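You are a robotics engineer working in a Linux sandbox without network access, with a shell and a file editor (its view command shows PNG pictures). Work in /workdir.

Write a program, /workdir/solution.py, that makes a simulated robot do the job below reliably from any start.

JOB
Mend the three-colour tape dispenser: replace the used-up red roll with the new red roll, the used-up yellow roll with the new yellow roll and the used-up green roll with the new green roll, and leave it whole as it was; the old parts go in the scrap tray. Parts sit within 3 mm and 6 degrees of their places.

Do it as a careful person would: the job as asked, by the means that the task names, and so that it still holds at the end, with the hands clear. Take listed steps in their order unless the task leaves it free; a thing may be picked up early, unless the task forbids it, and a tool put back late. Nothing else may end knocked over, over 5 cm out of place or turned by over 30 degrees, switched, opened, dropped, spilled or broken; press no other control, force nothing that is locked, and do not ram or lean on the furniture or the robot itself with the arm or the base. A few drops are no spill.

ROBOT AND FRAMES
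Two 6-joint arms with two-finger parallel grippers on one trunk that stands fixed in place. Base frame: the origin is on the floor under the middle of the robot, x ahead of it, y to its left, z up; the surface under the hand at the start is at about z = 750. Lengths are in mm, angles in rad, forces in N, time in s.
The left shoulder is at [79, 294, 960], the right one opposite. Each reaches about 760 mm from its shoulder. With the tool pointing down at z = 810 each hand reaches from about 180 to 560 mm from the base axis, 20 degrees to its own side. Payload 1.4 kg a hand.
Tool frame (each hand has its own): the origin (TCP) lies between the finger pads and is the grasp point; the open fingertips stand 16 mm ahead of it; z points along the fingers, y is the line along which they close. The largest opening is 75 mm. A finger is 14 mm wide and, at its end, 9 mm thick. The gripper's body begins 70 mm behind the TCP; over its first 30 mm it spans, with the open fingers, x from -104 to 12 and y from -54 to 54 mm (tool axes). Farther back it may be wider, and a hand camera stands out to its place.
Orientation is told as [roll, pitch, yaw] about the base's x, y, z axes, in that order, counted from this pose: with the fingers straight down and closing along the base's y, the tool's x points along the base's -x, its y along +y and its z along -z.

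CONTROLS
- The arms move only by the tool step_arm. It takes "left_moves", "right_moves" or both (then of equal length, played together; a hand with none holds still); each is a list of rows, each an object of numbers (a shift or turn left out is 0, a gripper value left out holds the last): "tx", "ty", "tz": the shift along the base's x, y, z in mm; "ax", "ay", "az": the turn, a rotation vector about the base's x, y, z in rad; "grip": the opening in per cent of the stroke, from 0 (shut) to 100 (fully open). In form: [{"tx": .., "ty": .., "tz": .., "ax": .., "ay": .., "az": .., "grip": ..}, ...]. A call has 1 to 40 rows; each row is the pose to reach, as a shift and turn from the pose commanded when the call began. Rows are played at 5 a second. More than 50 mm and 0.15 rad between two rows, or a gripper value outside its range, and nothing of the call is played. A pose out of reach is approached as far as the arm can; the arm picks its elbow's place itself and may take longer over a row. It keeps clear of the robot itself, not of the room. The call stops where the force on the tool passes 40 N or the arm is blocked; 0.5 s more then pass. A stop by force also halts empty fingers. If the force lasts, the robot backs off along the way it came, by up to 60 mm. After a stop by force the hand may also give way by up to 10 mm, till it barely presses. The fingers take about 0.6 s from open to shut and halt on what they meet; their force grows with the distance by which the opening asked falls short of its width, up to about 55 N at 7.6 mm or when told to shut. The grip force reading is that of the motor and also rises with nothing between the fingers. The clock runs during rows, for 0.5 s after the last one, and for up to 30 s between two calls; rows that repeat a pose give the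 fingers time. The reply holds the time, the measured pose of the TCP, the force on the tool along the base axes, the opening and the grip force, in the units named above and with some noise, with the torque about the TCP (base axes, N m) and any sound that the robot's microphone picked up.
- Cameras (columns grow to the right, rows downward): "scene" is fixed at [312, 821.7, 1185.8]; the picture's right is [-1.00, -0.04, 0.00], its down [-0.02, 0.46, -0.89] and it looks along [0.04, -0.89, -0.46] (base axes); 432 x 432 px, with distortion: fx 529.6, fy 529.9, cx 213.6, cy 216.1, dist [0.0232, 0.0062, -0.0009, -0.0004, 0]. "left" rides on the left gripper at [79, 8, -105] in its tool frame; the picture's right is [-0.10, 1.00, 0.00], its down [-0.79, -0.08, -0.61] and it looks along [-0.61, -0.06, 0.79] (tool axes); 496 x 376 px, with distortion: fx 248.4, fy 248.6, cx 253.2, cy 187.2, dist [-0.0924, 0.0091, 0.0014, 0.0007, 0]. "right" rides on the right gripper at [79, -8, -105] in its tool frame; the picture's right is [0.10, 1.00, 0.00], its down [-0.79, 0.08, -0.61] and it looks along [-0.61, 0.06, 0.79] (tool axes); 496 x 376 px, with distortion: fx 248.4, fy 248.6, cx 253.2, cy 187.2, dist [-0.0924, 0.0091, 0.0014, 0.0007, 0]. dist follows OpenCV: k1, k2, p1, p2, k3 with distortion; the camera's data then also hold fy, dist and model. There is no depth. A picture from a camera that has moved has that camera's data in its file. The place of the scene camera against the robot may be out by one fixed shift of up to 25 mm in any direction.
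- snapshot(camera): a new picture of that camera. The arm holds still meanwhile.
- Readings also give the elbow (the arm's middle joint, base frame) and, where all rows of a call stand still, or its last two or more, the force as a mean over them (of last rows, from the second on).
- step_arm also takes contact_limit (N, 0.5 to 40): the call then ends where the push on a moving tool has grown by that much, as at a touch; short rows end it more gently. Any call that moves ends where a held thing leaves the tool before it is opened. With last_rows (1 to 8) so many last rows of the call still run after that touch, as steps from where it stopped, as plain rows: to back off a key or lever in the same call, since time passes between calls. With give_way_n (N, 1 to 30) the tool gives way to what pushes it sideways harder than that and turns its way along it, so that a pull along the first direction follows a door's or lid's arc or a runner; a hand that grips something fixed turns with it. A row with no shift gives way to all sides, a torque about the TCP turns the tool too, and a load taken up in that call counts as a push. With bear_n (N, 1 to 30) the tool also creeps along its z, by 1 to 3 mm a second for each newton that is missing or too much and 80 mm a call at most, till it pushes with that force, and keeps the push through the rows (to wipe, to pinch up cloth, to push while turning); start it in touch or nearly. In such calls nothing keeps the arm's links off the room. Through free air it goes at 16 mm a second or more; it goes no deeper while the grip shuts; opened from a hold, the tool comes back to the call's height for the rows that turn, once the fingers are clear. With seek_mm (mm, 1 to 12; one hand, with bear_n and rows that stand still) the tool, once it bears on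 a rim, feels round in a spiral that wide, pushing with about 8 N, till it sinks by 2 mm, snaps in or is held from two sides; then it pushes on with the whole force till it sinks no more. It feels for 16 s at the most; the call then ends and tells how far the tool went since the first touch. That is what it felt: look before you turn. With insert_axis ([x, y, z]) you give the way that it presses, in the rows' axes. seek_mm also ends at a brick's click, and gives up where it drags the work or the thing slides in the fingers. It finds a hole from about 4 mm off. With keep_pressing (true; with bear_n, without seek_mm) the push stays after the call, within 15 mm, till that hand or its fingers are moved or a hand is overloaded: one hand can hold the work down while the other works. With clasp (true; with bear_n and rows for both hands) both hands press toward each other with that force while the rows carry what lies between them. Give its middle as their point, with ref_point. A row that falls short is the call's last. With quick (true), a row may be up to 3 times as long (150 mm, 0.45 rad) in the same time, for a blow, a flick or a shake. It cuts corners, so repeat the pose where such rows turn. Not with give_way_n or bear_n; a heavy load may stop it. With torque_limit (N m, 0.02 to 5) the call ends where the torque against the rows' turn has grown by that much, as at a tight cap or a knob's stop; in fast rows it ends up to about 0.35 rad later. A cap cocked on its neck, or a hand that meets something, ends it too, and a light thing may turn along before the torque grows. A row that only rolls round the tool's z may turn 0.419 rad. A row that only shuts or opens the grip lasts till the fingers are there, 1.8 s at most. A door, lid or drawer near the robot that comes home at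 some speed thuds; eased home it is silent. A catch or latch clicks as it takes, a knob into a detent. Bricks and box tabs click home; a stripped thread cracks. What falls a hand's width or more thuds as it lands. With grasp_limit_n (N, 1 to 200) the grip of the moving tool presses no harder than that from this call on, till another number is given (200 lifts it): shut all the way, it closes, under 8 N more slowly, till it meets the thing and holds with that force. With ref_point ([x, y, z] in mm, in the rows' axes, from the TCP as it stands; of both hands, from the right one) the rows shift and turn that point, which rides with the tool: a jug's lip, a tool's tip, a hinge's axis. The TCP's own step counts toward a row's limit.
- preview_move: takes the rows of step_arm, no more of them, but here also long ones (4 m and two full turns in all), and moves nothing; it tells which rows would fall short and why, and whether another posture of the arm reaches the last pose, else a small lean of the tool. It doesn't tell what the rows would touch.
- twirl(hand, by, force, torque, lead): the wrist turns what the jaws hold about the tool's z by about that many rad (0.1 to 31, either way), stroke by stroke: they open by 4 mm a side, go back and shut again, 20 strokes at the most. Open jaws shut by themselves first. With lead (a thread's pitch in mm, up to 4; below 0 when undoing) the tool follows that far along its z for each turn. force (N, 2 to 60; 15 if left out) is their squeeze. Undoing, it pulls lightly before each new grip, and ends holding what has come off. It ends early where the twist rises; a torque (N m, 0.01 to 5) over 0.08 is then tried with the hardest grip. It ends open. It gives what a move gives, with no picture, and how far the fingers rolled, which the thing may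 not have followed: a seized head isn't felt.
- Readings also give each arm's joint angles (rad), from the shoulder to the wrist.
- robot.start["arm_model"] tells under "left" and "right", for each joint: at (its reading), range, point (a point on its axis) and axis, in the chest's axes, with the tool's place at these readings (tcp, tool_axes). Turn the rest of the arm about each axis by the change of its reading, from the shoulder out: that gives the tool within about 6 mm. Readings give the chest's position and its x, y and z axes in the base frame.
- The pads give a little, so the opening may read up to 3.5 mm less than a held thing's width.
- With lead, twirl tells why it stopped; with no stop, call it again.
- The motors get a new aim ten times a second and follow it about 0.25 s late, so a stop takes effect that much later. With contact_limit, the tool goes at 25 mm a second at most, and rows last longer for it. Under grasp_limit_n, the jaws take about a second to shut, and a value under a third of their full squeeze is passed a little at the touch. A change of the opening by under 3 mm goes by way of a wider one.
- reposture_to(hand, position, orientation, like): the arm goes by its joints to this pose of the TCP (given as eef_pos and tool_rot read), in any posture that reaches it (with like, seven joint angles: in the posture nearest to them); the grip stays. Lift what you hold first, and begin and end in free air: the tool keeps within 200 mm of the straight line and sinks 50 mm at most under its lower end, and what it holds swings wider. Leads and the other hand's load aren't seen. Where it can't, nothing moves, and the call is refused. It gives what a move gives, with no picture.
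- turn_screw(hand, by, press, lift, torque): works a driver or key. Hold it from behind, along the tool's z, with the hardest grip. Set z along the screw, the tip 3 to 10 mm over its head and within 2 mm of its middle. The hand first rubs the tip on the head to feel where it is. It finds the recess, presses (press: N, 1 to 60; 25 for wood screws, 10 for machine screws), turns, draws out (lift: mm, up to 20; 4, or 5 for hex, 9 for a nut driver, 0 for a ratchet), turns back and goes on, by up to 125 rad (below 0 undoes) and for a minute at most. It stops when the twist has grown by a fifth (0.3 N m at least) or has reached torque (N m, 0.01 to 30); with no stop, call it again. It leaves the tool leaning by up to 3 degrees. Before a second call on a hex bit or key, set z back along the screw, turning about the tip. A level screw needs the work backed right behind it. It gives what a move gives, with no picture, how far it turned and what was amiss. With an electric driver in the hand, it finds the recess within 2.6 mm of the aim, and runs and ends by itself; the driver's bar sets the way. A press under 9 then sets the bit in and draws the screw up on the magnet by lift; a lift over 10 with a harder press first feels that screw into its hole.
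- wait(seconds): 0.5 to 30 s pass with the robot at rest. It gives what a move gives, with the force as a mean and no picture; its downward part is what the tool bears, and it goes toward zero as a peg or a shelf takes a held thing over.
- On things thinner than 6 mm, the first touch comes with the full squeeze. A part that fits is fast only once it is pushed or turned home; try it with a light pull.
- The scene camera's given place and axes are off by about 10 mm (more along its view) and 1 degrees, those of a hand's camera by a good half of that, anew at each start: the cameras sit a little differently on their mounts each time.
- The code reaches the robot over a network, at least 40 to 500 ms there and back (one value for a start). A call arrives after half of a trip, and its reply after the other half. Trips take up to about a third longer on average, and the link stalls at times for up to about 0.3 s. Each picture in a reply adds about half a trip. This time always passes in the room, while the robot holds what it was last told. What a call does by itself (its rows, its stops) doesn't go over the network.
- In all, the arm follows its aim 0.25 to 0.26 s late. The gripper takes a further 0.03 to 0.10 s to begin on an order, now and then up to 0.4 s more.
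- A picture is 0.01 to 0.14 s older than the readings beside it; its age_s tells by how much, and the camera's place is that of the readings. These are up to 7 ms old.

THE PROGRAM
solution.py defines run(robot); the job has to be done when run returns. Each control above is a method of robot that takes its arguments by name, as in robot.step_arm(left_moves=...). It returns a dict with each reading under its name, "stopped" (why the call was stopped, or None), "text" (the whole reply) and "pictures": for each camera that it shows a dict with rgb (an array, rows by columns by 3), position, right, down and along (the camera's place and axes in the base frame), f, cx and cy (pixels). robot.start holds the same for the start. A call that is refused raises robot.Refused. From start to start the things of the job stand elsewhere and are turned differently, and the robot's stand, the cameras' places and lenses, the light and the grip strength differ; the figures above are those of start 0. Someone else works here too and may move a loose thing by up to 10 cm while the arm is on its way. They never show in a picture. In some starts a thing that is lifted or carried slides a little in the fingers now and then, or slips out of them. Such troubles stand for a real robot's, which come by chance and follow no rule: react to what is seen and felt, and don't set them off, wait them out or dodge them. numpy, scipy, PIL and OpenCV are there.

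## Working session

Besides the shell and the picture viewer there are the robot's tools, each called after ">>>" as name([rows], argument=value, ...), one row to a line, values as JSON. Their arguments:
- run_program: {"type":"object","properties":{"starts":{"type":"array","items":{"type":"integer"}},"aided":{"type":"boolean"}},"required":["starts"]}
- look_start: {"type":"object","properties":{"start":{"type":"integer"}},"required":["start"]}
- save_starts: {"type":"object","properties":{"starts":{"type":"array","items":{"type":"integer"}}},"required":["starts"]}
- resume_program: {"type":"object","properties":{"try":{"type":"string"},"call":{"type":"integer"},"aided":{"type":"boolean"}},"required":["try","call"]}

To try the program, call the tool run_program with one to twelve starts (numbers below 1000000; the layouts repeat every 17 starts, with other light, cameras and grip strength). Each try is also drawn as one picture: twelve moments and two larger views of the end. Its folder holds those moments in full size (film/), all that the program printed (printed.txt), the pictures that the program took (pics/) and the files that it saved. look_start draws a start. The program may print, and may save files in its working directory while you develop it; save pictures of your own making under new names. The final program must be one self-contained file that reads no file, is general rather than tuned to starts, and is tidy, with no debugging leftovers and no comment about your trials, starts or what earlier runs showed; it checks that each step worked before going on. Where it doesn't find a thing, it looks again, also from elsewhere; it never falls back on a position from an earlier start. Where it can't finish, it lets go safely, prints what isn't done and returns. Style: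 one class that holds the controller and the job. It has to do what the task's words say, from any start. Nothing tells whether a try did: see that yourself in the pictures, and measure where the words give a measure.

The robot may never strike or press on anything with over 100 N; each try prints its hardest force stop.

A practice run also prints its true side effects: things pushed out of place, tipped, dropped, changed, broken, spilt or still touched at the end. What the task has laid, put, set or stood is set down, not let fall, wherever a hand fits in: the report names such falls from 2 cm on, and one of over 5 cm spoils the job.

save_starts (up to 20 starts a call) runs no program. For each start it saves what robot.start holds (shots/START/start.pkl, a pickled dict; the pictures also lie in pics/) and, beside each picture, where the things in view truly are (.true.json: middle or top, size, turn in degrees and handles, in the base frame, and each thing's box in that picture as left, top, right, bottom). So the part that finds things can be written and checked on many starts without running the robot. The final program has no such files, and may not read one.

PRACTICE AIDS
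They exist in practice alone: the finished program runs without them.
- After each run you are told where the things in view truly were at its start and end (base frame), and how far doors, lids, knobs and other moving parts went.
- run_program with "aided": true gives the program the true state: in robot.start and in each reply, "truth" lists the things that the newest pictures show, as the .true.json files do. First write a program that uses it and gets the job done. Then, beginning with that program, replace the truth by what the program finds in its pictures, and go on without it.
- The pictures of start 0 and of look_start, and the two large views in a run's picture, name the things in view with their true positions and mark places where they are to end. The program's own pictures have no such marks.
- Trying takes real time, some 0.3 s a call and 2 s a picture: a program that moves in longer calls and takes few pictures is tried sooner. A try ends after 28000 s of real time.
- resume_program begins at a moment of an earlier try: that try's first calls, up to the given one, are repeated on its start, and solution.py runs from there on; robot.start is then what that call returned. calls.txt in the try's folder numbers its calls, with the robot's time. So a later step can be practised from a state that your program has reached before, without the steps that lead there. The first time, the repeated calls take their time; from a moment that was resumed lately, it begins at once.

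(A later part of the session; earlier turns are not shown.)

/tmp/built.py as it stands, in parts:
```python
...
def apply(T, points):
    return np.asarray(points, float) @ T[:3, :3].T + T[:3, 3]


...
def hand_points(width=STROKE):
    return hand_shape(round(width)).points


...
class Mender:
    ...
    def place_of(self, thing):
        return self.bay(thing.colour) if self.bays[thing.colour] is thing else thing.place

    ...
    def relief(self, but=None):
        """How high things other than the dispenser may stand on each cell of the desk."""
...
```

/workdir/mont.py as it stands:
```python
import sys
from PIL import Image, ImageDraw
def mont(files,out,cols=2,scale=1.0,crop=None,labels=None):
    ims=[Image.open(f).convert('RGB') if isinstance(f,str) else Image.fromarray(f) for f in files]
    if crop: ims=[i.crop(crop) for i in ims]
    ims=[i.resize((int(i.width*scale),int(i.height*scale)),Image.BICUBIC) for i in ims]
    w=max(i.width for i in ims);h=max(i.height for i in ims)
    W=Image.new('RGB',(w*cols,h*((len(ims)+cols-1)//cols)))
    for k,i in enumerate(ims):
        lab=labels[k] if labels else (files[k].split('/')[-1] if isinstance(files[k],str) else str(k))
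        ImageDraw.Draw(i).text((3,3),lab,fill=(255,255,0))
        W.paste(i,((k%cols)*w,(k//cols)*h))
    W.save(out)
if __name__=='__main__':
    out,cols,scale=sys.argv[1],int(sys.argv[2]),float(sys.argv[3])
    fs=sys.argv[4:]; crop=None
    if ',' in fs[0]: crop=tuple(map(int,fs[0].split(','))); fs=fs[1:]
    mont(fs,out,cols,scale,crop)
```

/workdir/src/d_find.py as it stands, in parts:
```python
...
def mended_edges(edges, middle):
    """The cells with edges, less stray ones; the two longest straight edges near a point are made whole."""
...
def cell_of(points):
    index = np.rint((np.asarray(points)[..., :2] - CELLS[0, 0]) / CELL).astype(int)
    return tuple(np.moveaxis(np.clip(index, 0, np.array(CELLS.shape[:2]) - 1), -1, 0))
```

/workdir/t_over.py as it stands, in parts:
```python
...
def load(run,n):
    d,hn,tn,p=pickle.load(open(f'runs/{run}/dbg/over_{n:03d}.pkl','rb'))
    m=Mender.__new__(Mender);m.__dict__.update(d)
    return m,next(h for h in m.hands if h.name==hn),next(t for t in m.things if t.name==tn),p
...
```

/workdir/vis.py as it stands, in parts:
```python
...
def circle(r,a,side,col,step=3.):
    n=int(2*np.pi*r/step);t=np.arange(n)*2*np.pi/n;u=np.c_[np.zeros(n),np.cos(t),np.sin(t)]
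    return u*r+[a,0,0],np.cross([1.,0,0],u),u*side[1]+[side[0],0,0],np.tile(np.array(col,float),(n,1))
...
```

>>> run_program(starts=[222,229,233,234,235,236,237,231], aided=true)

```text
start 222: the program ran to its end; ended at 784 s after 381 calls; force stops 0; side effects: none; picture: runs/040_start222/film.png
truly, at the start (base frame, mm): three-colour tape dispenser middle [326.0, -95.0, 778.0], turned -81.0 degrees; ribbed spindle middle [341.0, -38.0, 795.0], turned -86.0 degrees; ribbed spindle middle [349.0, -92.0, 795.0], turned -86.0 degrees; ribbed spindle middle [357.0, -145.0, 795.0], turned -86.0 degrees; red roll middle [493.0, -200.0, 759.0], turned 99.0 degrees; yellow roll middle [347.0, -333.0, 763.0], turned -116.0 degrees; green roll middle [370.0, -428.0, 759.0], turned -16.0 degrees; used-up red roll middle [341.0, -38.0, 795.0], turned 99.0 degrees; used-up yellow roll middle [349.0, -92.0, 795.0], turned 99.0 degrees; used-up green roll middle [357.0, -145.0, 795.0], turned 99.0 degrees; scrap top [422.0, 154.0, 754.0], turned -120.0 degrees; supply tray middle [349.0, -346.0, 756.0], turned -90.0 degrees; scrap tray middle [422.0, 154.0, 762.0], turned -120.0 degrees; clear tape roll middle [551.0, -272.0, 756.0], turned -90.0 degrees; empty tape core middle [572.0, -117.0, 787.0], turned 100.0 degrees; tape spindle middle [572.0, -113.0, 787.0], turned 90.0 degrees
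truly, at the end (base frame, mm): three-colour tape dispenser middle [326.0, -95.0, 778.0], turned -81.0 degrees; ribbed spindle middle [341.0, -37.0, 795.0], turned -171.0 degrees; ribbed spindle middle [349.0, -91.0, 795.0], turned -171.0 degrees; ribbed spindle middle [357.0, -144.0, 795.0], turned -171.0 degrees; red roll middle [341.0, -37.0, 795.0], turned 8.0 degrees; yellow roll middle [349.0, -91.0, 795.0], turned -171.0 degrees; green roll middle [357.0, -144.0, 795.0], turned 8.0 degrees; used-up red roll middle [462.0, 127.0, 771.0], turned 60.0 degrees; used-up yellow roll middle [379.0, 186.0, 771.0], turned -120.0 degrees; used-up green roll middle [424.0, 160.0, 771.0], turned -119.0 degrees; scrap top [422.0, 154.0, 754.0], turned -120.0 degrees; supply tray middle [349.0, -345.0, 756.0], turned -90.0 degrees; scrap tray middle [422.0, 154.0, 762.0], turned -120.0 degrees; tape end middle [527.0, -271.0, 756.0], slid to 0.0 (shut 0.0, open 90.0); clear tape roll middle [551.0, -272.0, 756.0], turned -90.0 degrees; front right aerial middle [620.0, 253.0, 820.0], turned to -16.2 degrees (shut 0.0, open -75.0)
truly, parts that move: front right aerial turns from 0 (shut) to -75 (open) degrees: -16.2 at the start, -16.2 to -16.2 on the way, -16.2 at the end; right aerial turns from 0 (shut) to -75 (open) degrees: -5.1 at the start, -5.1 to -5.1 on the way, -5.1 at the end; pairing button slides from 0 (shut) to 2 (open) mm: -0 at the start, -0 to -0 on the way, -0 at the end; tape end slides from 0 (shut) to 90 (open) mm: 0 at the start, 0 to 0 on the way, 0 at the end; front left aerial turns from 0 (shut) to 75 (open) degrees: 63.7 at the start, 63.7 to 63.7 on the way, 63.7 at the end
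The dispenser is mended.

start 229: the program ran to its end; ended at 695 s after 382 calls; force stops 0; side effects: none; picture: runs/040_start229/film.png
truly, at the start (base frame, mm): three-colour tape dispenser middle [368.0, -16.0, 778.0], turned -83.0 degrees; ribbed spindle middle [385.0, 41.0, 795.0], turned -88.0 degrees; ribbed spindle middle [391.0, -13.0, 795.0], turned -88.0 degrees; ribbed spindle middle [397.0, -67.0, 795.0], turned -88.0 degrees; red roll middle [509.0, -103.0, 759.0], turned 161.0 degrees; yellow roll middle [281.0, -198.0, 759.0], turned -76.0 degrees; green roll middle [294.0, -375.0, 759.0], turned -82.0 degrees; used-up red roll middle [385.0, 41.0, 795.0], turned 97.0 degrees; used-up yellow roll middle [391.0, -13.0, 795.0], turned 97.0 degrees; used-up green roll middle [397.0, -67.0, 795.0], turned 97.0 degrees; scrap top [381.0, 207.0, 754.0], turned -98.0 degrees; scrap tray middle [381.0, 207.0, 762.0], turned -98.0 degrees; supply tray middle [395.0, -290.0, 756.0], turned -90.0 degrees; clear tape roll middle [601.0, -222.0, 756.0], turned -90.0 degrees; empty tape core middle [622.0, -67.0, 787.0], turned 100.0 degrees; tape spindle middle [622.0, -63.0, 787.0], turned 90.0 degrees
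truly, at the end (base frame, mm): three-colour tape dispenser middle [368.0, -16.0, 778.0], turned -83.0 degrees; ribbed spindle middle [385.0, 42.0, 795.0], turned -174.0 degrees; ribbed spindle middle [391.0, -12.0, 795.0], turned -173.0 degrees; ribbed spindle middle [397.0, -66.0, 795.0], turned -173.0 degrees; red roll middle [385.0, 42.0, 795.0], turned 6.0 degrees; yellow roll middle [391.0, -12.0, 795.0], turned 7.0 degrees; green roll middle [397.0, -66.0, 795.0], turned -173.0 degrees; used-up red roll middle [431.0, 202.0, 771.0], turned -98.0 degrees; used-up yellow roll middle [369.0, 205.0, 771.0], turned 81.0 degrees; used-up green roll middle [331.0, 237.0, 771.0], turned 37.0 degrees; scrap top [381.0, 207.0, 754.0], turned -98.0 degrees; supply tray middle [395.0, -290.0, 756.0], turned -90.0 degrees; scrap tray middle [381.0, 207.0, 762.0], turned -98.0 degrees; clear tape roll middle [601.0, -222.0, 756.0], turned -90.0 degrees; stapler arm middle [331.0, -801.0, 791.0], turned to -0.0 degrees (shut 0.0, open 9.0)
truly, parts that move: tape end slides from 0 (shut) to 90 (open) mm: 0 at the start, 0 to 0 on the way, 0 at the end; stapler arm turns from 0 (shut) to 9 (open) degrees: -0 at the start, -0 to -0 on the way, -0 at the end; front right aerial turns from 0 (shut) to -75 (open) degrees: -16.2 at the start, -16.2 to -16.2 on the way, -16.2 at the end; router power button slides from 0 (shut) to 2 (open) mm: -0 at the start, -0 to -0 on the way, -0 at the end; right aerial turns from 0 (shut) to -75 (open) degrees: -5.1 at the start, -5.1 to -5.1 on the way, -5.1 at the end
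The dispenser is mended.

start 233: the program ran to its end; ended at 813 s after 431 calls; force stops 0; side effects: none; picture: runs/040_start233/film.png
truly, at the start (base frame, mm): three-colour tape dispenser middle [297.0, 49.0, 778.0], turned -130.0 degrees; ribbed spindle middle [349.0, 76.0, 795.0], turned -135.0 degrees; ribbed spindle middle [314.0, 35.0, 795.0], turned -135.0 degrees; ribbed spindle middle [279.0, -7.0, 795.0], turned -135.0 degrees; red roll middle [232.0, -138.0, 759.0], turned -164.0 degrees; yellow roll middle [416.0, -126.0, 759.0], turned -4.0 degrees; green roll middle [324.0, -271.0, 763.0], turned -122.0 degrees; used-up red roll middle [349.0, 76.0, 795.0], turned 50.0 degrees; used-up yellow roll middle [314.0, 35.0, 795.0], turned 50.0 degrees; used-up green roll middle [279.0, -7.0, 795.0], turned 50.0 degrees; scrap top [415.0, 280.0, 754.0], turned -116.0 degrees; supply tray middle [307.0, -263.0, 756.0], turned -91.0 degrees; clear tape roll middle [551.0, -172.0, 756.0], turned -90.0 degrees; scrap tray middle [415.0, 280.0, 762.0], turned -116.0 degrees; empty tape core middle [572.0, -17.0, 787.0], turned 100.0 degrees; tape spindle middle [572.0, -13.0, 787.0], turned 90.0 degrees
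truly, at the end (base frame, mm): three-colour tape dispenser middle [297.0, 49.0, 778.0], turned -130.0 degrees; ribbed spindle middle [349.0, 75.0, 795.0], turned 139.0 degrees; ribbed spindle middle [315.0, 35.0, 795.0], turned 140.0 degrees; ribbed spindle middle [279.0, -6.0, 795.0], turned 140.0 degrees; red roll middle [349.0, 75.0, 795.0], turned -41.0 degrees; yellow roll middle [315.0, 35.0, 795.0], turned -40.0 degrees; green roll middle [279.0, -6.0, 795.0], turned 140.0 degrees; used-up red roll middle [461.0, 264.0, 771.0], turned -116.0 degrees; used-up yellow roll middle [370.0, 303.0, 771.0], turned -116.0 degrees; used-up green roll middle [418.0, 283.0, 771.0], turned -116.0 degrees; scrap top [415.0, 280.0, 754.0], turned -116.0 degrees; supply tray middle [307.0, -263.0, 756.0], turned -91.0 degrees; scrap tray middle [415.0, 280.0, 762.0], turned -116.0 degrees; front right aerial middle [620.0, 353.0, 820.0], turned to -16.2 degrees (shut 0.0, open -75.0); network plug middle [626.0, 429.0, 779.0], turned -99.0 degrees; stapler arm middle [281.0, -751.0, 791.0], turned to -0.0 degrees (shut 0.0, open 9.0)
truly, parts that move: front right aerial turns from 0 (shut) to -75 (open) degrees: -16.2 at the start, -16.2 to -16.2 on the way, -16.2 at the end; tape end slides from 0 (shut) to 90 (open) mm: 0 at the start, 0 to 0 on the way, 0 at the end; stapler arm turns from 0 (shut) to 9 (open) degrees: -0 at the start, -0 to -0 on the way, -0 at the end; right aerial turns from 0 (shut) to -75 (open) degrees: -5.1 at the start, -5.1 to -5.1 on the way, -5.1 at the end; pairing button slides from 0 (shut) to 2 (open) mm: -0 at the start, -0 to -0 on the way, -0 at the end; router power button slides from 0 (shut) to 2 (open) mm: -0 at the start, -0 to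 -0 on the way, -0 at the end
the right arm stopped: stopped in row 9 (right hand): the held thing left the tool; the commanded pose is now the measured one
the right arm stopped: stopped in row 6 (right hand): the held thing left the tool; the commanded pose is now the measured one
The dispenser is mended.

start 234: the program ran to its end; ended at 720 s after 369 calls; force stops 0; side effects: none; picture: runs/040_start234/film.png
truly, at the start (base frame, mm): three-colour tape dispenser middle [375.0, -9.0, 778.0], turned -128.0 degrees; ribbed spindle middle [426.0, 19.0, 795.0], turned -132.0 degrees; ribbed spindle middle [393.0, -23.0, 795.0], turned -132.0 degrees; ribbed spindle middle [360.0, -66.0, 795.0], turned -132.0 degrees; red roll middle [476.0, -284.0, 763.0], turned -52.0 degrees; yellow roll middle [340.0, -404.0, 759.0], turned 141.0 degrees; green roll middle [263.0, -193.0, 759.0], turned 84.0 degrees; used-up red roll middle [426.0, 19.0, 795.0], turned 53.0 degrees; used-up yellow roll middle [393.0, -23.0, 795.0], turned 53.0 degrees; used-up green roll middle [360.0, -66.0, 795.0], turned 53.0 degrees; scrap top [388.0, 237.0, 754.0], turned -85.0 degrees; supply tray middle [395.0, -290.0, 756.0], turned -90.0 degrees; scrap tray middle [388.0, 237.0, 762.0], turned -85.0 degrees; clear tape roll middle [601.0, -222.0, 756.0], turned -90.0 degrees; empty tape core middle [622.0, -67.0, 787.0], turned 100.0 degrees; tape spindle middle [622.0, -63.0, 787.0], turned 90.0 degrees
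truly, at the end (base frame, mm): three-colour tape dispenser middle [375.0, -9.0, 778.0], turned -128.0 degrees; ribbed spindle middle [425.0, 19.0, 795.0], turned 142.0 degrees; ribbed spindle middle [393.0, -23.0, 795.0], turned 143.0 degrees; ribbed spindle middle [360.0, -66.0, 795.0], turned -37.0 degrees; red roll middle [425.0, 19.0, 795.0], turned 142.0 degrees; yellow roll middle [393.0, -23.0, 795.0], turned -37.0 degrees; green roll middle [360.0, -66.0, 795.0], turned 143.0 degrees; used-up red roll middle [442.0, 248.0, 771.0], turned -85.0 degrees; used-up yellow roll middle [365.0, 241.0, 771.0], turned -85.0 degrees; used-up green roll middle [396.0, 214.0, 771.0], turned -130.0 degrees; scrap top [388.0, 237.0, 754.0], turned -85.0 degrees; supply tray middle [395.0, -290.0, 756.0], turned -90.0 degrees; scrap tray middle [388.0, 237.0, 762.0], turned -85.0 degrees; front right aerial middle [670.0, 303.0, 820.0], turned to -16.2 degrees (shut 0.0, open -75.0); clear tape roll middle [601.0, -222.0, 756.0], turned -90.0 degrees; stapler arm middle [331.0, -801.0, 791.0], turned to -0.0 degrees (shut 0.0, open 9.0)
truly, parts that move: front right aerial turns from 0 (shut) to -75 (open) degrees: -16.2 at the start, -16.2 to -16.2 on the way, -16.2 at the end; tape end slides from 0 (shut) to 90 (open) mm: 0 at the start, 0 to 0 on the way, 0 at the end; right aerial turns from 0 (shut) to -75 (open) degrees: -5.1 at the start, -5.1 to -5.1 on the way, -5.1 at the end; stapler arm turns from 0 (shut) to 9 (open) degrees: -0 at the start, -0 to -0 on the way, -0 at the end; pairing button slides from 0 (shut) to 2 (open) mm: -0 at the start, -0 to -0 on the way, -0 at the end
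The dispenser is mended.

start 235: the program ran to its end; ended at 786 s after 408 calls; force stops 0; side effects: none; picture: runs/040_start235/film.png
truly, at the start (base frame, mm): three-colour tape dispenser middle [462.0, -36.0, 778.0], turned -58.0 degrees; ribbed spindle middle [453.0, 22.0, 795.0], turned -62.0 degrees; ribbed spindle middle [482.0, -24.0, 795.0], turned -62.0 degrees; ribbed spindle middle [510.0, -70.0, 795.0], turned -62.0 degrees; red roll middle [418.0, -298.0, 763.0], turned -85.0 degrees; yellow roll middle [486.0, -375.0, 759.0], turned 50.0 degrees; green roll middle [505.0, -274.0, 763.0], turned 25.0 degrees; used-up red roll middle [453.0, 22.0, 795.0], turned 123.0 degrees; used-up yellow roll middle [482.0, -24.0, 795.0], turned 123.0 degrees; used-up green roll middle [510.0, -70.0, 795.0], turned 123.0 degrees; scrap top [411.0, 190.0, 754.0], turned -98.0 degrees; supply tray middle [418.0, -297.0, 756.0], turned -85.0 degrees; scrap tray middle [411.0, 190.0, 762.0], turned -98.0 degrees; clear tape roll middle [651.0, -222.0, 756.0], turned -90.0 degrees; empty tape core middle [672.0, -67.0, 787.0], turned 100.0 degrees; tape spindle middle [672.0, -63.0, 787.0], turned 90.0 degrees
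truly, at the end (base frame, mm): three-colour tape dispenser middle [462.0, -36.0, 778.0], turned -58.0 degrees; ribbed spindle middle [453.0, 23.0, 795.0], turned -148.0 degrees; ribbed spindle middle [481.0, -23.0, 795.0], turned 32.0 degrees; ribbed spindle middle [510.0, -70.0, 795.0], turned 32.0 degrees; red roll middle [453.0, 23.0, 795.0], turned -148.0 degrees; yellow roll middle [481.0, -23.0, 795.0], turned 32.0 degrees; green roll middle [510.0, -70.0, 795.0], turned -148.0 degrees; used-up red roll middle [463.0, 175.0, 771.0], turned 82.0 degrees; used-up yellow roll middle [360.0, 191.0, 771.0], turned 81.0 degrees; used-up green roll middle [412.0, 187.0, 771.0], turned 82.0 degrees; scrap top [411.0, 186.0, 754.0], turned -98.0 degrees; supply tray middle [418.0, -297.0, 756.0], turned -85.0 degrees; scrap tray middle [411.0, 186.0, 762.0], turned -98.0 degrees; clear tape roll middle [651.0, -222.0, 756.0], turned -90.0 degrees
truly, parts that move: right aerial turns from 0 (shut) to -75 (open) degrees: -5.1 at the start, -5.1 to -5.1 on the way, -5.1 at the end; front right aerial turns from 0 (shut) to -75 (open) degrees: -16.2 at the start, -16.2 to -16.2 on the way, -16.2 at the end; tape end slides from 0 (shut) to 90 (open) mm: 0 at the start, 0 to 0 on the way, 0 at the end
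The dispenser is mended.

start 236: the program ran to its end; ended at 701 s after 369 calls; force stops 0; side effects: none; picture: runs/040_start236/film.png
truly, at the start (base frame, mm): three-colour tape dispenser middle [338.0, -117.0, 778.0], turned -108.0 degrees; ribbed spindle middle [377.0, -73.0, 795.0], turned -113.0 degrees; ribbed spindle middle [360.0, -124.0, 795.0], turned -113.0 degrees; ribbed spindle middle [343.0, -176.0, 795.0], turned -113.0 degrees; red roll middle [450.0, -461.0, 759.0], turned -106.0 degrees; yellow roll middle [380.0, -316.0, 763.0], turned -169.0 degrees; green roll middle [504.0, -245.0, 759.0], turned 160.0 degrees; used-up red roll middle [377.0, -73.0, 795.0], turned 72.0 degrees; used-up yellow roll middle [360.0, -124.0, 795.0], turned 72.0 degrees; used-up green roll middle [343.0, -176.0, 795.0], turned 72.0 degrees; scrap top [413.0, 132.0, 754.0], turned -58.0 degrees; supply tray middle [395.0, -340.0, 756.0], turned -90.0 degrees; scrap tray middle [413.0, 132.0, 762.0], turned -58.0 degrees; clear tape roll middle [601.0, -272.0, 756.0], turned -90.0 degrees; empty tape core middle [622.0, -117.0, 787.0], turned 100.0 degrees; tape spindle middle [622.0, -113.0, 787.0], turned 90.0 degrees
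truly, at the end (base frame, mm): three-colour tape dispenser middle [338.0, -117.0, 778.0], turned -108.0 degrees; ribbed spindle middle [377.0, -73.0, 795.0], turned 163.0 degrees; ribbed spindle middle [360.0, -124.0, 795.0], turned 163.0 degrees; ribbed spindle middle [343.0, -176.0, 795.0], turned 162.0 degrees; red roll middle [377.0, -73.0, 795.0], turned 162.0 degrees; yellow roll middle [360.0, -124.0, 795.0], turned 163.0 degrees; green roll middle [343.0, -176.0, 795.0], turned -18.0 degrees; used-up red roll middle [438.0, 151.0, 771.0], turned -103.0 degrees; supply tray middle [394.0, -340.0, 756.0], turned -90.0 degrees; scrap tray middle [413.0, 132.0, 762.0], turned -58.0 degrees; tape end middle [577.0, -271.0, 756.0], slid to 0.0 (shut 0.0, open 90.0); clear tape roll middle [601.0, -272.0, 756.0], turned -90.0 degrees
truly, parts that move: front right aerial turns from 0 (shut) to -75 (open) degrees: -16.2 at the start, -16.2 to -16.2 on the way, -16.2 at the end; tape end slides from 0 (shut) to 90 (open) mm: 0 at the start, 0 to 0 on the way, 0 at the end
The dispenser is mended.

start 237: the program ran to its end; ended at 741 s after 362 calls; force stops 0; side effects: none; picture: runs/040_start237/film.png
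truly, at the start (base frame, mm): three-colour tape dispenser middle [325.0, 48.0, 778.0], turned -105.0 degrees; ribbed spindle middle [361.0, 94.0, 795.0], turned -109.0 degrees; ribbed spindle middle [348.0, 42.0, 795.0], turned -109.0 degrees; ribbed spindle middle [334.0, -11.0, 795.0], turned -109.0 degrees; red roll middle [485.0, -93.0, 759.0], turned -120.0 degrees; yellow roll middle [363.0, -362.0, 759.0], turned -138.0 degrees; green roll middle [315.0, -126.0, 759.0], turned -80.0 degrees; used-up red roll middle [361.0, 94.0, 795.0], turned 76.0 degrees; used-up yellow roll middle [348.0, 42.0, 795.0], turned 76.0 degrees; used-up green roll middle [334.0, -11.0, 795.0], turned 76.0 degrees; scrap top [300.0, 262.0, 754.0], turned -86.0 degrees; scrap tray middle [300.0, 262.0, 762.0], turned -86.0 degrees; supply tray middle [345.0, -240.0, 756.0], turned -90.0 degrees; tape spindle middle [572.0, -13.0, 787.0], turned 90.0 degrees; empty tape core middle [572.0, -17.0, 787.0], turned 100.0 degrees; tape dispenser middle [562.0, -13.0, 776.0], turned -90.0 degrees
truly, at the end (base frame, mm): three-colour tape dispenser middle [325.0, 48.0, 778.0], turned -105.0 degrees; ribbed spindle middle [347.0, 43.0, 795.0], turned 165.0 degrees; ribbed spindle middle [333.0, -11.0, 795.0], turned 165.0 degrees; red roll middle [361.0, 94.0, 795.0], turned -15.0 degrees; yellow roll middle [347.0, 43.0, 795.0], turned -15.0 degrees; green roll middle [333.0, -11.0, 795.0], turned -15.0 degrees; used-up red roll middle [353.0, 271.0, 771.0], turned -86.0 degrees; used-up yellow roll middle [277.0, 235.0, 771.0], turned -176.0 degrees; scrap top [300.0, 262.0, 754.0], turned -86.0 degrees; scrap tray middle [300.0, 262.0, 762.0], turned -86.0 degrees; supply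 tray middle [345.0, -240.0, 756.0], turned -90.0 degrees; front right aerial middle [620.0, 353.0, 820.0], turned to -16.2 degrees (shut 0.0, open -75.0); network plug middle [626.0, 429.0, 779.0], turned -99.0 degrees; stapler arm middle [281.0, -751.0, 791.0], turned to -0.0 degrees (shut 0.0, open 9.0); tape end middle [527.0, -171.0, 756.0], slid to 0.0 (shut 0.0, open 90.0); stapler middle [280.0, -750.0, 766.0], turned -20.0 degrees
truly, parts that move: front right aerial turns from 0 (shut) to -75 (open) degrees: -16.2 at the start, -16.2 to -16.2 on the way, -16.2 at the end; stapler arm turns from 0 (shut) to 9 (open) degrees: -0 at the start, -0 to -0 on the way, -0 at the end; tape end slides from 0 (shut) to 90 (open) mm: 0 at the start, 0 to 0 on the way, 0 at the end; pairing button slides from 0 (shut) to 2 (open) mm: -0 at the start, -0 to -0 on the way, -0 at the end
The dispenser is mended.

start 231: the program ran to its end; ended at 822 s after 449 calls; force stops 0; side effects: none; picture: runs/040_start231/film.png
truly, at the start (base frame, mm): three-colour tape dispenser middle [360.0, -169.0, 778.0], turned -98.0 degrees; ribbed spindle middle [390.0, -119.0, 795.0], turned -103.0 degrees; ribbed spindle middle [382.0, -173.0, 795.0], turned -103.0 degrees; ribbed spindle middle [374.0, -226.0, 795.0], turned -103.0 degrees; red roll middle [222.0, -45.0, 759.0], turned -178.0 degrees; yellow roll middle [189.0, -434.0, 759.0], turned 168.0 degrees; green roll middle [439.0, -454.0, 759.0], turned 72.0 degrees; used-up red roll middle [390.0, -119.0, 795.0], turned 82.0 degrees; used-up yellow roll middle [382.0, -173.0, 795.0], turned 82.0 degrees; used-up green roll middle [374.0, -226.0, 795.0], turned 82.0 degrees; scrap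 top [245.0, 114.0, 754.0], turned -112.0 degrees; supply tray middle [295.0, -340.0, 756.0], turned -90.0 degrees; scrap tray middle [245.0, 114.0, 762.0], turned -112.0 degrees; clear tape roll middle [501.0, -272.0, 756.0], turned -90.0 degrees; tape spindle middle [522.0, -113.0, 787.0], turned 90.0 degrees; empty tape core middle [522.0, -117.0, 787.0], turned 100.0 degrees
truly, at the end (base frame, mm): three-colour tape dispenser middle [360.0, -169.0, 778.0], turned -98.0 degrees; ribbed spindle middle [390.0, -120.0, 795.0], turned -8.0 degrees; ribbed spindle middle [383.0, -174.0, 795.0], turned -8.0 degrees; ribbed spindle middle [374.0, -227.0, 795.0], turned -8.0 degrees; red roll middle [390.0, -120.0, 795.0], turned 172.0 degrees; yellow roll middle [383.0, -174.0, 795.0], turned -8.0 degrees; green roll middle [374.0, -227.0, 795.0], turned 172.0 degrees; used-up red roll middle [283.0, 132.0, 771.0], turned -23.0 degrees; used-up yellow roll middle [258.0, 78.0, 771.0], turned -23.0 degrees; used-up green roll middle [226.0, 124.0, 771.0], turned -160.0 degrees; scrap top [251.0, 115.0, 754.0], turned -114.0 degrees; supply tray middle [294.0, -340.0, 756.0], turned -90.0 degrees; clear tape roll middle [501.0, -272.0, 756.0], turned -90.0 degrees; front right aerial middle [570.0, 253.0, 820.0], turned to -16.2 degrees (shut 0.0, open -75.0); network plug middle [576.0, 329.0, 779.0], turned -99.0 degrees; scrap tray middle [251.0, 115.0, 762.0], turned -114.0 degrees
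truly, parts that move: front right aerial turns from 0 (shut) to -75 (open) degrees: -16.2 at the start, -16.2 to -16.2 on the way, -16.2 at the end; router power button slides from 0 (shut) to 2 (open) mm: -0 at the start, -0 to -0 on the way, -0 at the end; tape end slides from 0 (shut) to 90 (open) mm: 0 at the start, 0 to 0 on the way, 0 at the end; pairing button slides from 0 (shut) to 2 (open) mm: -0 at the start, -0 to -0 on the way, -0 at the end; right aerial turns from 0 (shut) to -75 (open) degrees: -5.1 at the start, -5.1 to -5.1 on the way, -5.1 at the end
the new yellow roll has moved in the right hand
the new yellow roll has moved in the right hand
The dispenser is mended.
```

```bash
cd /workdir && ./S2 40 30 && grep -h "  over" runs/040_start*/log.txt | sed -E 's/ +/ /g' | awk '{print}' | grep -vE "crowd [0-9] |crowd 1[0-9] " | cut -c1-120
```

```text
#### runs/040_start222
[260] == set_aside right
[381] keeper right
[381] DONE
#### runs/040_start229
[382] DONE
#### runs/040_start231
[28] keeper right
[40] == set_aside right
[161] keeper right
[174] RECOVER the new yellow roll has moved in the right hand
[178] == set_aside right
[181] RECOVER the new yellow roll has moved in the right hand
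[185] == set_aside right
[305] keeper right
[319] == set_aside right
[449] keeper right
[449] DONE
#### runs/040_start233
[35] == set_aside right
[36] !!  row 9 (right hand): the held thing left the tool
[36] RECOVER the right arm stopped: stopped in row 9 (right hand): the held thing left the tool
[42] spot v42 new red roll FOUND [331.8 -81.3 758.4] ax[ 0 -1 100] sp None 0.91/177 paint 0.99
[174] == set_aside right
[247] !!  row 6 (right hand): the held thing left the tool
[247] RECOVER the right arm stopped: stopped in row 6 (right hand): the held thing left the tool
[254] spot v254 new yellow roll FOUND [ 512.5 -338.9 759. ] ax[-9 -4 99] sp 15.0 0.90/145 paint 0.95
[431] DONE
#### runs/040_start234
[309] spot v309 new green roll FOUND [ 264.8 -190.4 761.8] ax[ 5 -2 100] sp 15.0 0.70/110 paint 0.79
[369] DONE
#### runs/040_start235
[153] == set_aside right
[275] keeper right
[289] == set_aside right
[408] keeper right
[408] DONE
#### runs/040_start236
[369] keeper right
[369] DONE
#### runs/040_start237
[362] DONE
[252 t534] over right new green roll cost 482 crowd 165 walls 0 at [ 371.4 -423.8 758.3] y [100. 6. -1.]
[90 t190] over right new red roll cost 324 crowd 55 walls 0 at [510. -92.3 755.9] y [95. 32. 0.]
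[206 t393] over right new yellow roll cost 74 crowd 35 walls 0 at [ 284. -190.3 757.2] y [-98. 20. -2.]
[321 t587] over right new green roll cost 319 crowd 77 walls 0 at [ 298.7 -371.8 757.2] y [95. 32. 2.]
[163 t329] over right new yellow roll cost 161 crowd 65 walls 0 at [ 186.4 -437.7 759.1] y [ -6. 100. 1.]
[309 t584] over right new green roll cost 24 crowd 41 walls 0 at [ 433.8 -460.1 757.6] y [20. 98. -1.]
[25 t82] over right new red roll cost 109 crowd 32 walls 0 at [ 233.9 -134.2 757.3] y [83. 55. -1.]
[97 t217] over right new red roll cost 24 crowd 517 walls 0 at [334.3 -82.6 757.7] y [65. 76. -1.]
[164 t341] over right new yellow roll cost 389 crowd 422 walls 0 at [ 418.1 -126.6 755.8] y [95. 32. -1.]
[374 t712] over right new green roll cost 26 crowd 32 walls 0 at [ 326.5 -270.3 761.6] y [83. 55. -1.]
[87 t201] over right new red roll cost 126 crowd 147 walls 0 at [ 481. -283.2 758.5] y [66. 75. -2.]
[146 t315] over right new yellow roll cost 250 crowd 199 walls 0 at [ 468.3 -373. 757.2] y [95. 32. -0.]
[279 t560] over right new green roll cost 446 crowd 415 walls 0 at [ 486.3 -273. 760.8] y [83. 55. -0.]
[308 t596] over right new green roll cost 42 crowd 56 walls 0 at [ 513.6 -242.4 758. ] y [95. 32. -3.]
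[80 t189] over right new red roll cost 67 crowd 108 walls 0 at [486.3 -81.9 754. ] y [ -6. 100. 1.]
```

```bash
cd /workdir && ./G 40:231 160 190 && ./G 40:233 24 45 && ./G 40:233 160 180
```

```text
[160] == inspect new red roll
[160] measure v160 0.99/73 [ 392.9 -128. 795.8] ax[16 99 -3] off [ 0. -2. 0.4] 1.8deg
[161] == share_work new yellow roll
[161] keeper right
[161] == draw_spindle yellow
[161] == pick right new yellow roll
[163] measure v163 1.00/95 [ 186.4 -437.7 759.1] ax[ -1 -1 100] off [-2. 8.4 -0.5] 0.5deg
[163] over right new yellow roll cost 161 crowd 65 walls 0 at [ 186.4 -437.7 759.1] y [ -6. 100. 1.]
[167] approach right to 0 err [ 1.4 -0.9 6.1] q3 2.54
[170] settle right 3 calls err [-1.2 0.8 3. ] 0.7deg False
[171] shut right for 54.0 w 51.9 True other moved 
[174] state v174 new yellow roll None->None 0.78/42 paint 0.71 (was 0.78 0.71)
[174] RECOVER the new yellow roll has moved in the right hand
[178] == draw_spindle yellow
[178] == set_aside right
[181] RECOVER the new yellow roll has moved in the right hand
[185] == draw_spindle yellow
[185] == set_aside right
[187] held new yellow roll 0.92/153 [ 0.5 0.1 16.4] ax[ 45 -1 -89] was [ 0.5 0. 16.5] ax[ 45 0 -89] w 51.4 sp None
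[187] == put_down right
[25] measure v25 0.88/169 [ 233.9 -134.2 757.3] ax[ 1 0 100] off [-0.1 2. 0.9] 0.6deg
[25] over right new red roll cost 109 crowd 32 walls 0 at [ 233.9 -134.2 757.3] y [83. 55. -1.]
[29] approach right to 0 err [1.1 1.4 0.1] q3 2.48
[32] settle right 3 calls err [-0.9 -0.4 -1. ] 0.2deg True
[33] shut right for 54.0 w 51.5 True other moved 
[35] held new red roll 0.89/157 [ 1. 0.2 14.3] ax[ 0 0 -100] was [ 0.3 -0. 13.6] ax[ 0 0 -100] w 51.5 sp None
[35] == set_aside right
[36] !! step_arm stopped in row 9 (right hand): the held thing left the tool; the commanded pose is now the measured one ['heard: thud', 'stopped in row 9 (right hand): t
[36] RECOVER the right arm stopped: stopped in row 9 (right hand): the held thing left the tool; the commanded pose is now the measured one
[40] == draw_spindle red
[40] == search new red roll
[42] spot v42 new red roll FOUND [331.8 -81.3 758.4] ax[ 0 -1 100] sp None 0.91/177 paint 0.99
[42] == pick left used-up red roll
[45] over left used-up red roll cost 137 crowd 0 walls 0 at [349.2 76.7 795.5] y [-76. 65. 1.]
[162] measure v162 0.91/179 [ 417.9 -125.7 755.7] ax[ 0 0 100] off [-0.7 -0. -0.5] 0.3deg
[164] measure v164 0.91/177 [ 418.1 -126.6 755.8] ax[ 1 0 100] off [ 0.3 -0.8 0.2] 0.4deg
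[164] over right new yellow roll cost 389 crowd 422 walls 0 at [ 418.1 -126.6 755.8] y [95. 32. -1.]
[168] approach right to 0 err [0.9 0.5 1. ] q3 1.69
[171] settle right 3 calls err [-0. -0.1 -0.4] 0.4deg True
[172] shut right for 54.0 w 52.7 True other moved 
[174] held new yellow roll 0.79/131 [-0.8 0.1 11.1] ax[-26 -1 -97] was [-1.1 0. 12.2] ax[-26 0 -97] w 52.7 sp None
[174] == set_aside right
[176] held new yellow roll 0.80/133 [-0.8 0.2 11.3] ax[-26 0 -97] was [-0.8 0.1 11.1] ax[-26 0 -97] w 52.7 sp None
[176] == put_down right
[180] approach right to 1 err [-0.3 -0.3 -1.4] q3 1.46
```

```bash
cd /workdir && ./V 40 full 231:163 174 181 233:25 97 164 && echo ok
```

```text
ok
```

View /workdir/v/m.jpg

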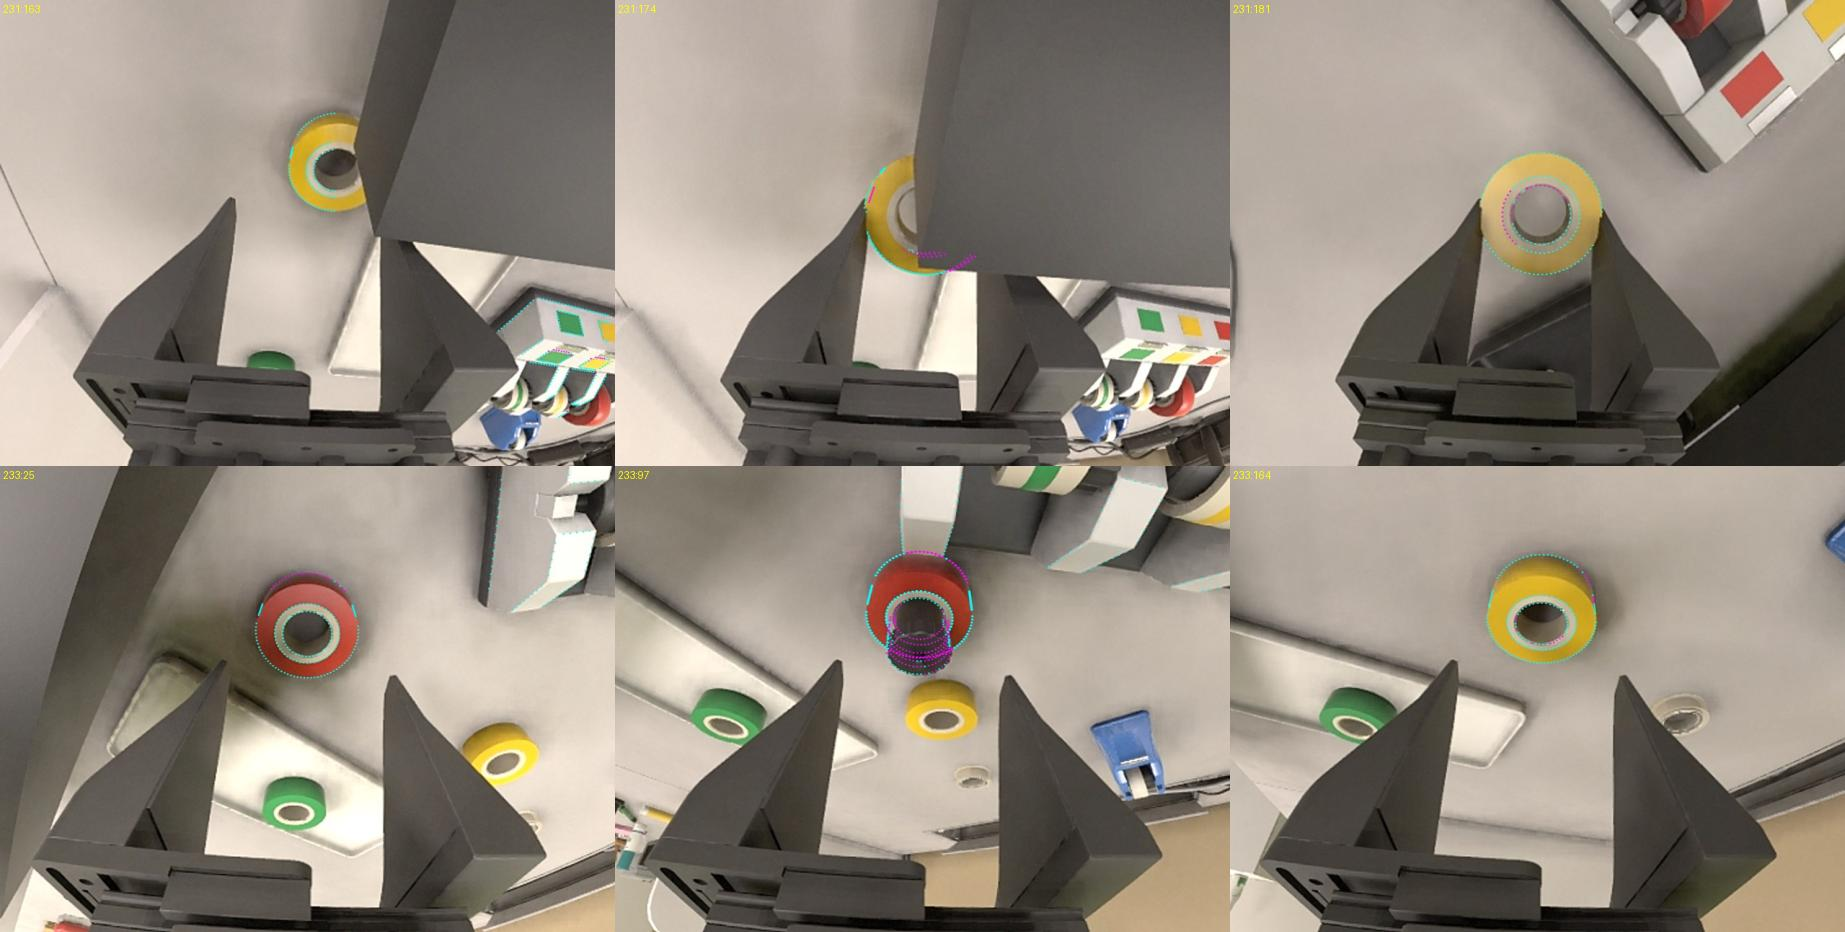

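```bash
cd /workdir && cat t_over.py; cat src/d_find.py | sed -n '/^def sharp_cells/,$p'; grep -n "RULERS" -B2 -A8 src/d_find.py | head -60
```

```text
import pickle,sys,numpy as np,cv2
from dev import *
from mont import mont
def load(run,n):
    d,hn,tn,p=pickle.load(open(f'runs/{run}/dbg/over_{n:03d}.pkl','rb'))
    m=Mender.__new__(Mender);m.__dict__.update(d)
    return m,next(h for h in m.hands if h.name==hn),next(t for t in m.things if t.name==tn),p
if __name__=='__main__':
    m,h,t,p=load('039_start229',348)
    for up in (0,8,13):
        T=shift(Z*up)@p.T;pts=apply(T,hand_points(68))
        walls=moved(m.dispenser,DISPENSER_SOLIDS)
        print(up,'walls',clearance(pts,walls),'rolls',[round(clearance(pts,moved(m.bay(c),solids_of(x))),1) for c,x in m.bays.items() if x])
        d=np.min([(pts@s[:,:3].T+s[:,3]).max(1) for s in walls],0);k=d.argmin();print('  nearest',hand_points(68)[k],apply(inverse(m.dispenser),pts[k]))
        from scipy.spatial import ConvexHull
        # dense
        best=(99,)
        for part in hand_parts(68):
            w=np.random.default_rng(0).dirichlet(np.ones(len(part))*.05,40000)@part
            q=apply(T,w);d=np.min([(q@s[:,:3].T+s[:,3]).max(1) for s in walls],0);k=d.argmin();best=min(best,(d[k],w[k].round(1).tolist(),apply(inverse(m.dispenser),q[k]).round(1).tolist()))
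        print('  dense',best)
    m,h,t,p=load('039_start222',296)
    H=m.relief(t);place=t.place
    for g in (0,1,3):
      grip=TOP_GRIPS[g]
      for T in (place@ROLLED[::3]@inverse(grip)):
        q=solve(h.arm,T)
        if margin(h.arm,q)<.1: continue
        pts=apply(T,hand_points(68))
        print(g,np.round(T[:3,0]*100),'crowd %.0f'%m.crowding(T,54,H),'walls',in_side_walls(pts,place).sum(),'trunk %.0f'%clearance(pts,TRUNK),'q5 %.1f'%q[5],m.reaches(h,T,45))
    c=cell_of(place[:3,3]);sl=(slice(c[0]-25,c[0]+26),slice(c[1]-25,c[1]+26))
    ims=[cv2.resize(np.uint8(np.clip(a[sl],0,1)*255)[::-1,::-1],None,fx=8,fy=8,interpolation=0) for a in (H/60,m.edges,bridged(m.edges)*1.,(m.bare+4)/12)]
    mont([np.dstack([i]*3) for i in ims],'v/m.jpg',4,1.0,labels=['relief','edges','bridged','bare'])
def sharp_cells(view):
    """Which cells of the desk a view shows, and on which it shows an edge that is no soft shadow."""
    fine, coarse = (cv2.GaussianBlur(view.image.mean(2), (0, 0), sigma) for sigma in (1, 2))
    sharpness, seen = desk_view(view, cv2.dilate(np.abs(fine - coarse) / (coarse + 20), np.ones((5, 5))), 7)
    return cv2.erode(np.uint8(seen), np.ones((3, 3))) > 0, sharpness > 0.02


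def mended_edges(edges, middle):
    """The cells with edges, less stray ones; the two longest straight edges near a point are made whole."""
    marks, votes = cv2.blur(np.float32(edges > 0), (3, 3)) > 0.5, cv2.GaussianBlur(edges, (0, 0), 0.8)
    rows, columns = cell_of(RULERS + middle[:2])
    for _ in range(2):
        sums, line = votes[rows, columns].sum(1), np.zeros(marks.shape)
        line[rows[sums.argmax()], columns[sums.argmax()]] = sums.max() > 5
        marks |= cv2.dilate(line, np.ones((3, 3))) > 0
        votes[cv2.dilate(line, np.ones((7, 7))) > 0] = 0
    return marks


def bare_cells(view):
    """Which cells of the desk a view shows, and which of them look like its bare top."""
    soft = cv2.GaussianBlur(view.image, (0, 0), 1.3)
    slope = np.hypot(cv2.Sobel(soft, -1, 1, 0), cv2.Sobel(soft, -1, 0, 1)).max(2) / (8 * soft.mean(2) + 80)
    colour, seen = desk_view(view, soft)
    smooth = seen & (desk_view(view, slope)[0] < 0.018)
    sample = colour[smooth & (CELLS[..., 0] > 280) & (colour.mean(2) > 60)]
    if len(sample) < 200:
        return seen & False, seen & False
    ratio = colour / np.median(sample, 0)
    level = ratio.mean(2)
    return seen, smooth & (np.ptp(ratio, axis=2) < 0.16 * level) & (level > 0.62) & (level < 1.3)


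def cells_near(point, radius):
    return np.linalg.norm(CELLS - point[:2], axis=2) < radius


def cell_of(points):
    index = np.rint((np.asarray(points)[..., :2] - CELLS[0, 0]) / CELL).astype(int)
    return tuple(np.moveaxis(np.clip(index, 0, np.array(CELLS.shape[:2]) - 1), -1, 0))

6-CELL = 4.0
7-CELLS = np.stack(np.meshgrid(np.arange(100, 780, CELL), np.arange(-640, 640, CELL), indexing="ij"), -1)
8:RULERS = np.array([(lattice((0, 1), (80, CELL)) + (offset, 0)) @ spin(Z, degrees)[:2, :2]
9-                   for degrees in range(0, 360, 4) for offset in range(14, 60, 2)])
10-FARTHEST = 630.0  # No hand could work in a tray, or take a spindle, farther ahead.
11-
12-
13-def tape_mask(view, colour, strength=1.0):
14-    """Which pixels have one of the tapes' colours, at least this strong; a sheen makes it paler."""
15-    if not view.tapes:
16-        image = cv2.GaussianBlur(view.image, (0, 0), 0.8)
--
168-    """The cells with edges, less stray ones; the two longest straight edges near a point are made whole."""
169-    marks, votes = cv2.blur(np.float32(edges > 0), (3, 3)) > 0.5, cv2.GaussianBlur(edges, (0, 0), 0.8)
170:    rows, columns = cell_of(RULERS + middle[:2])
171-    for _ in range(2):
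172-        sums, line = votes[rows, columns].sum(1), np.zeros(marks.shape)
173-        line[rows[sums.argmax()], columns[sums.argmax()]] = sums.max() > 5
174-        marks |= cv2.dilate(line, np.ones((3, 3))) > 0
175-        votes[cv2.dilate(line, np.ones((7, 7))) > 0] = 0
176-    return marks
177-
178-
```

```bash
cd /workdir && cat > t_maps.py <<'E'
# t_maps.py run start:call ... : relief, edges, marks, bare round a thing, with the planned fingers
import sys,pickle,numpy as np,cv2
from t_over import *
r=int(sys.argv[1]);ims=[];labs=[]
for a in sys.argv[2:]:
    s,n=a.split(':');m,h,t,p=load(f'{r:03d}_start{s}',int(n))
    H=m.relief(t);mid=m.place_of(t)[:3,3];c=cell_of(mid);R=28;sl=(slice(max(0,c[0]-R),c[0]+R+1),slice(c[1]-R,c[1]+R+1))
    def px(P):
        i=(P[:,:2]-CELLS[sl][0,0])/CELL+.5;sh=H[sl].shape
        return np.c_[sh[1]-i[:,1],sh[0]-i[:,0]]*6
    for name,A in(('relief',H/60),('edges',(m.edges+.3)/1.3),('marks',mended_edges(m.edges,mid)*1.),('bare',(m.bare+4)/12)):
        im=np.dstack([cv2.resize(np.uint8(np.clip(A[sl],0,1)*255)[::-1,::-1],None,fx=6,fy=6,interpolation=0)]*3).copy()
        cv2.circle(im,tuple(px(mid[None])[0].astype(int).tolist()),int(t.radius*1.5),(255,200,0),1)
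        P=apply(p.T,hand_points(p.width+SPARE));P=P[P[:,2]<TABLE+45]
        for q in px(P): cv2.circle(im,tuple(q.astype(int).tolist()),1,(255,0,0),-1)
        ims.append(im);labs.append(f'{a} {name}')
mont(ims,'v/m.jpg',4,1.0,labels=labs)
E
python3 t_maps.py 40 233:97 233:164 234:87 235:279
```

```text
(no output)
```

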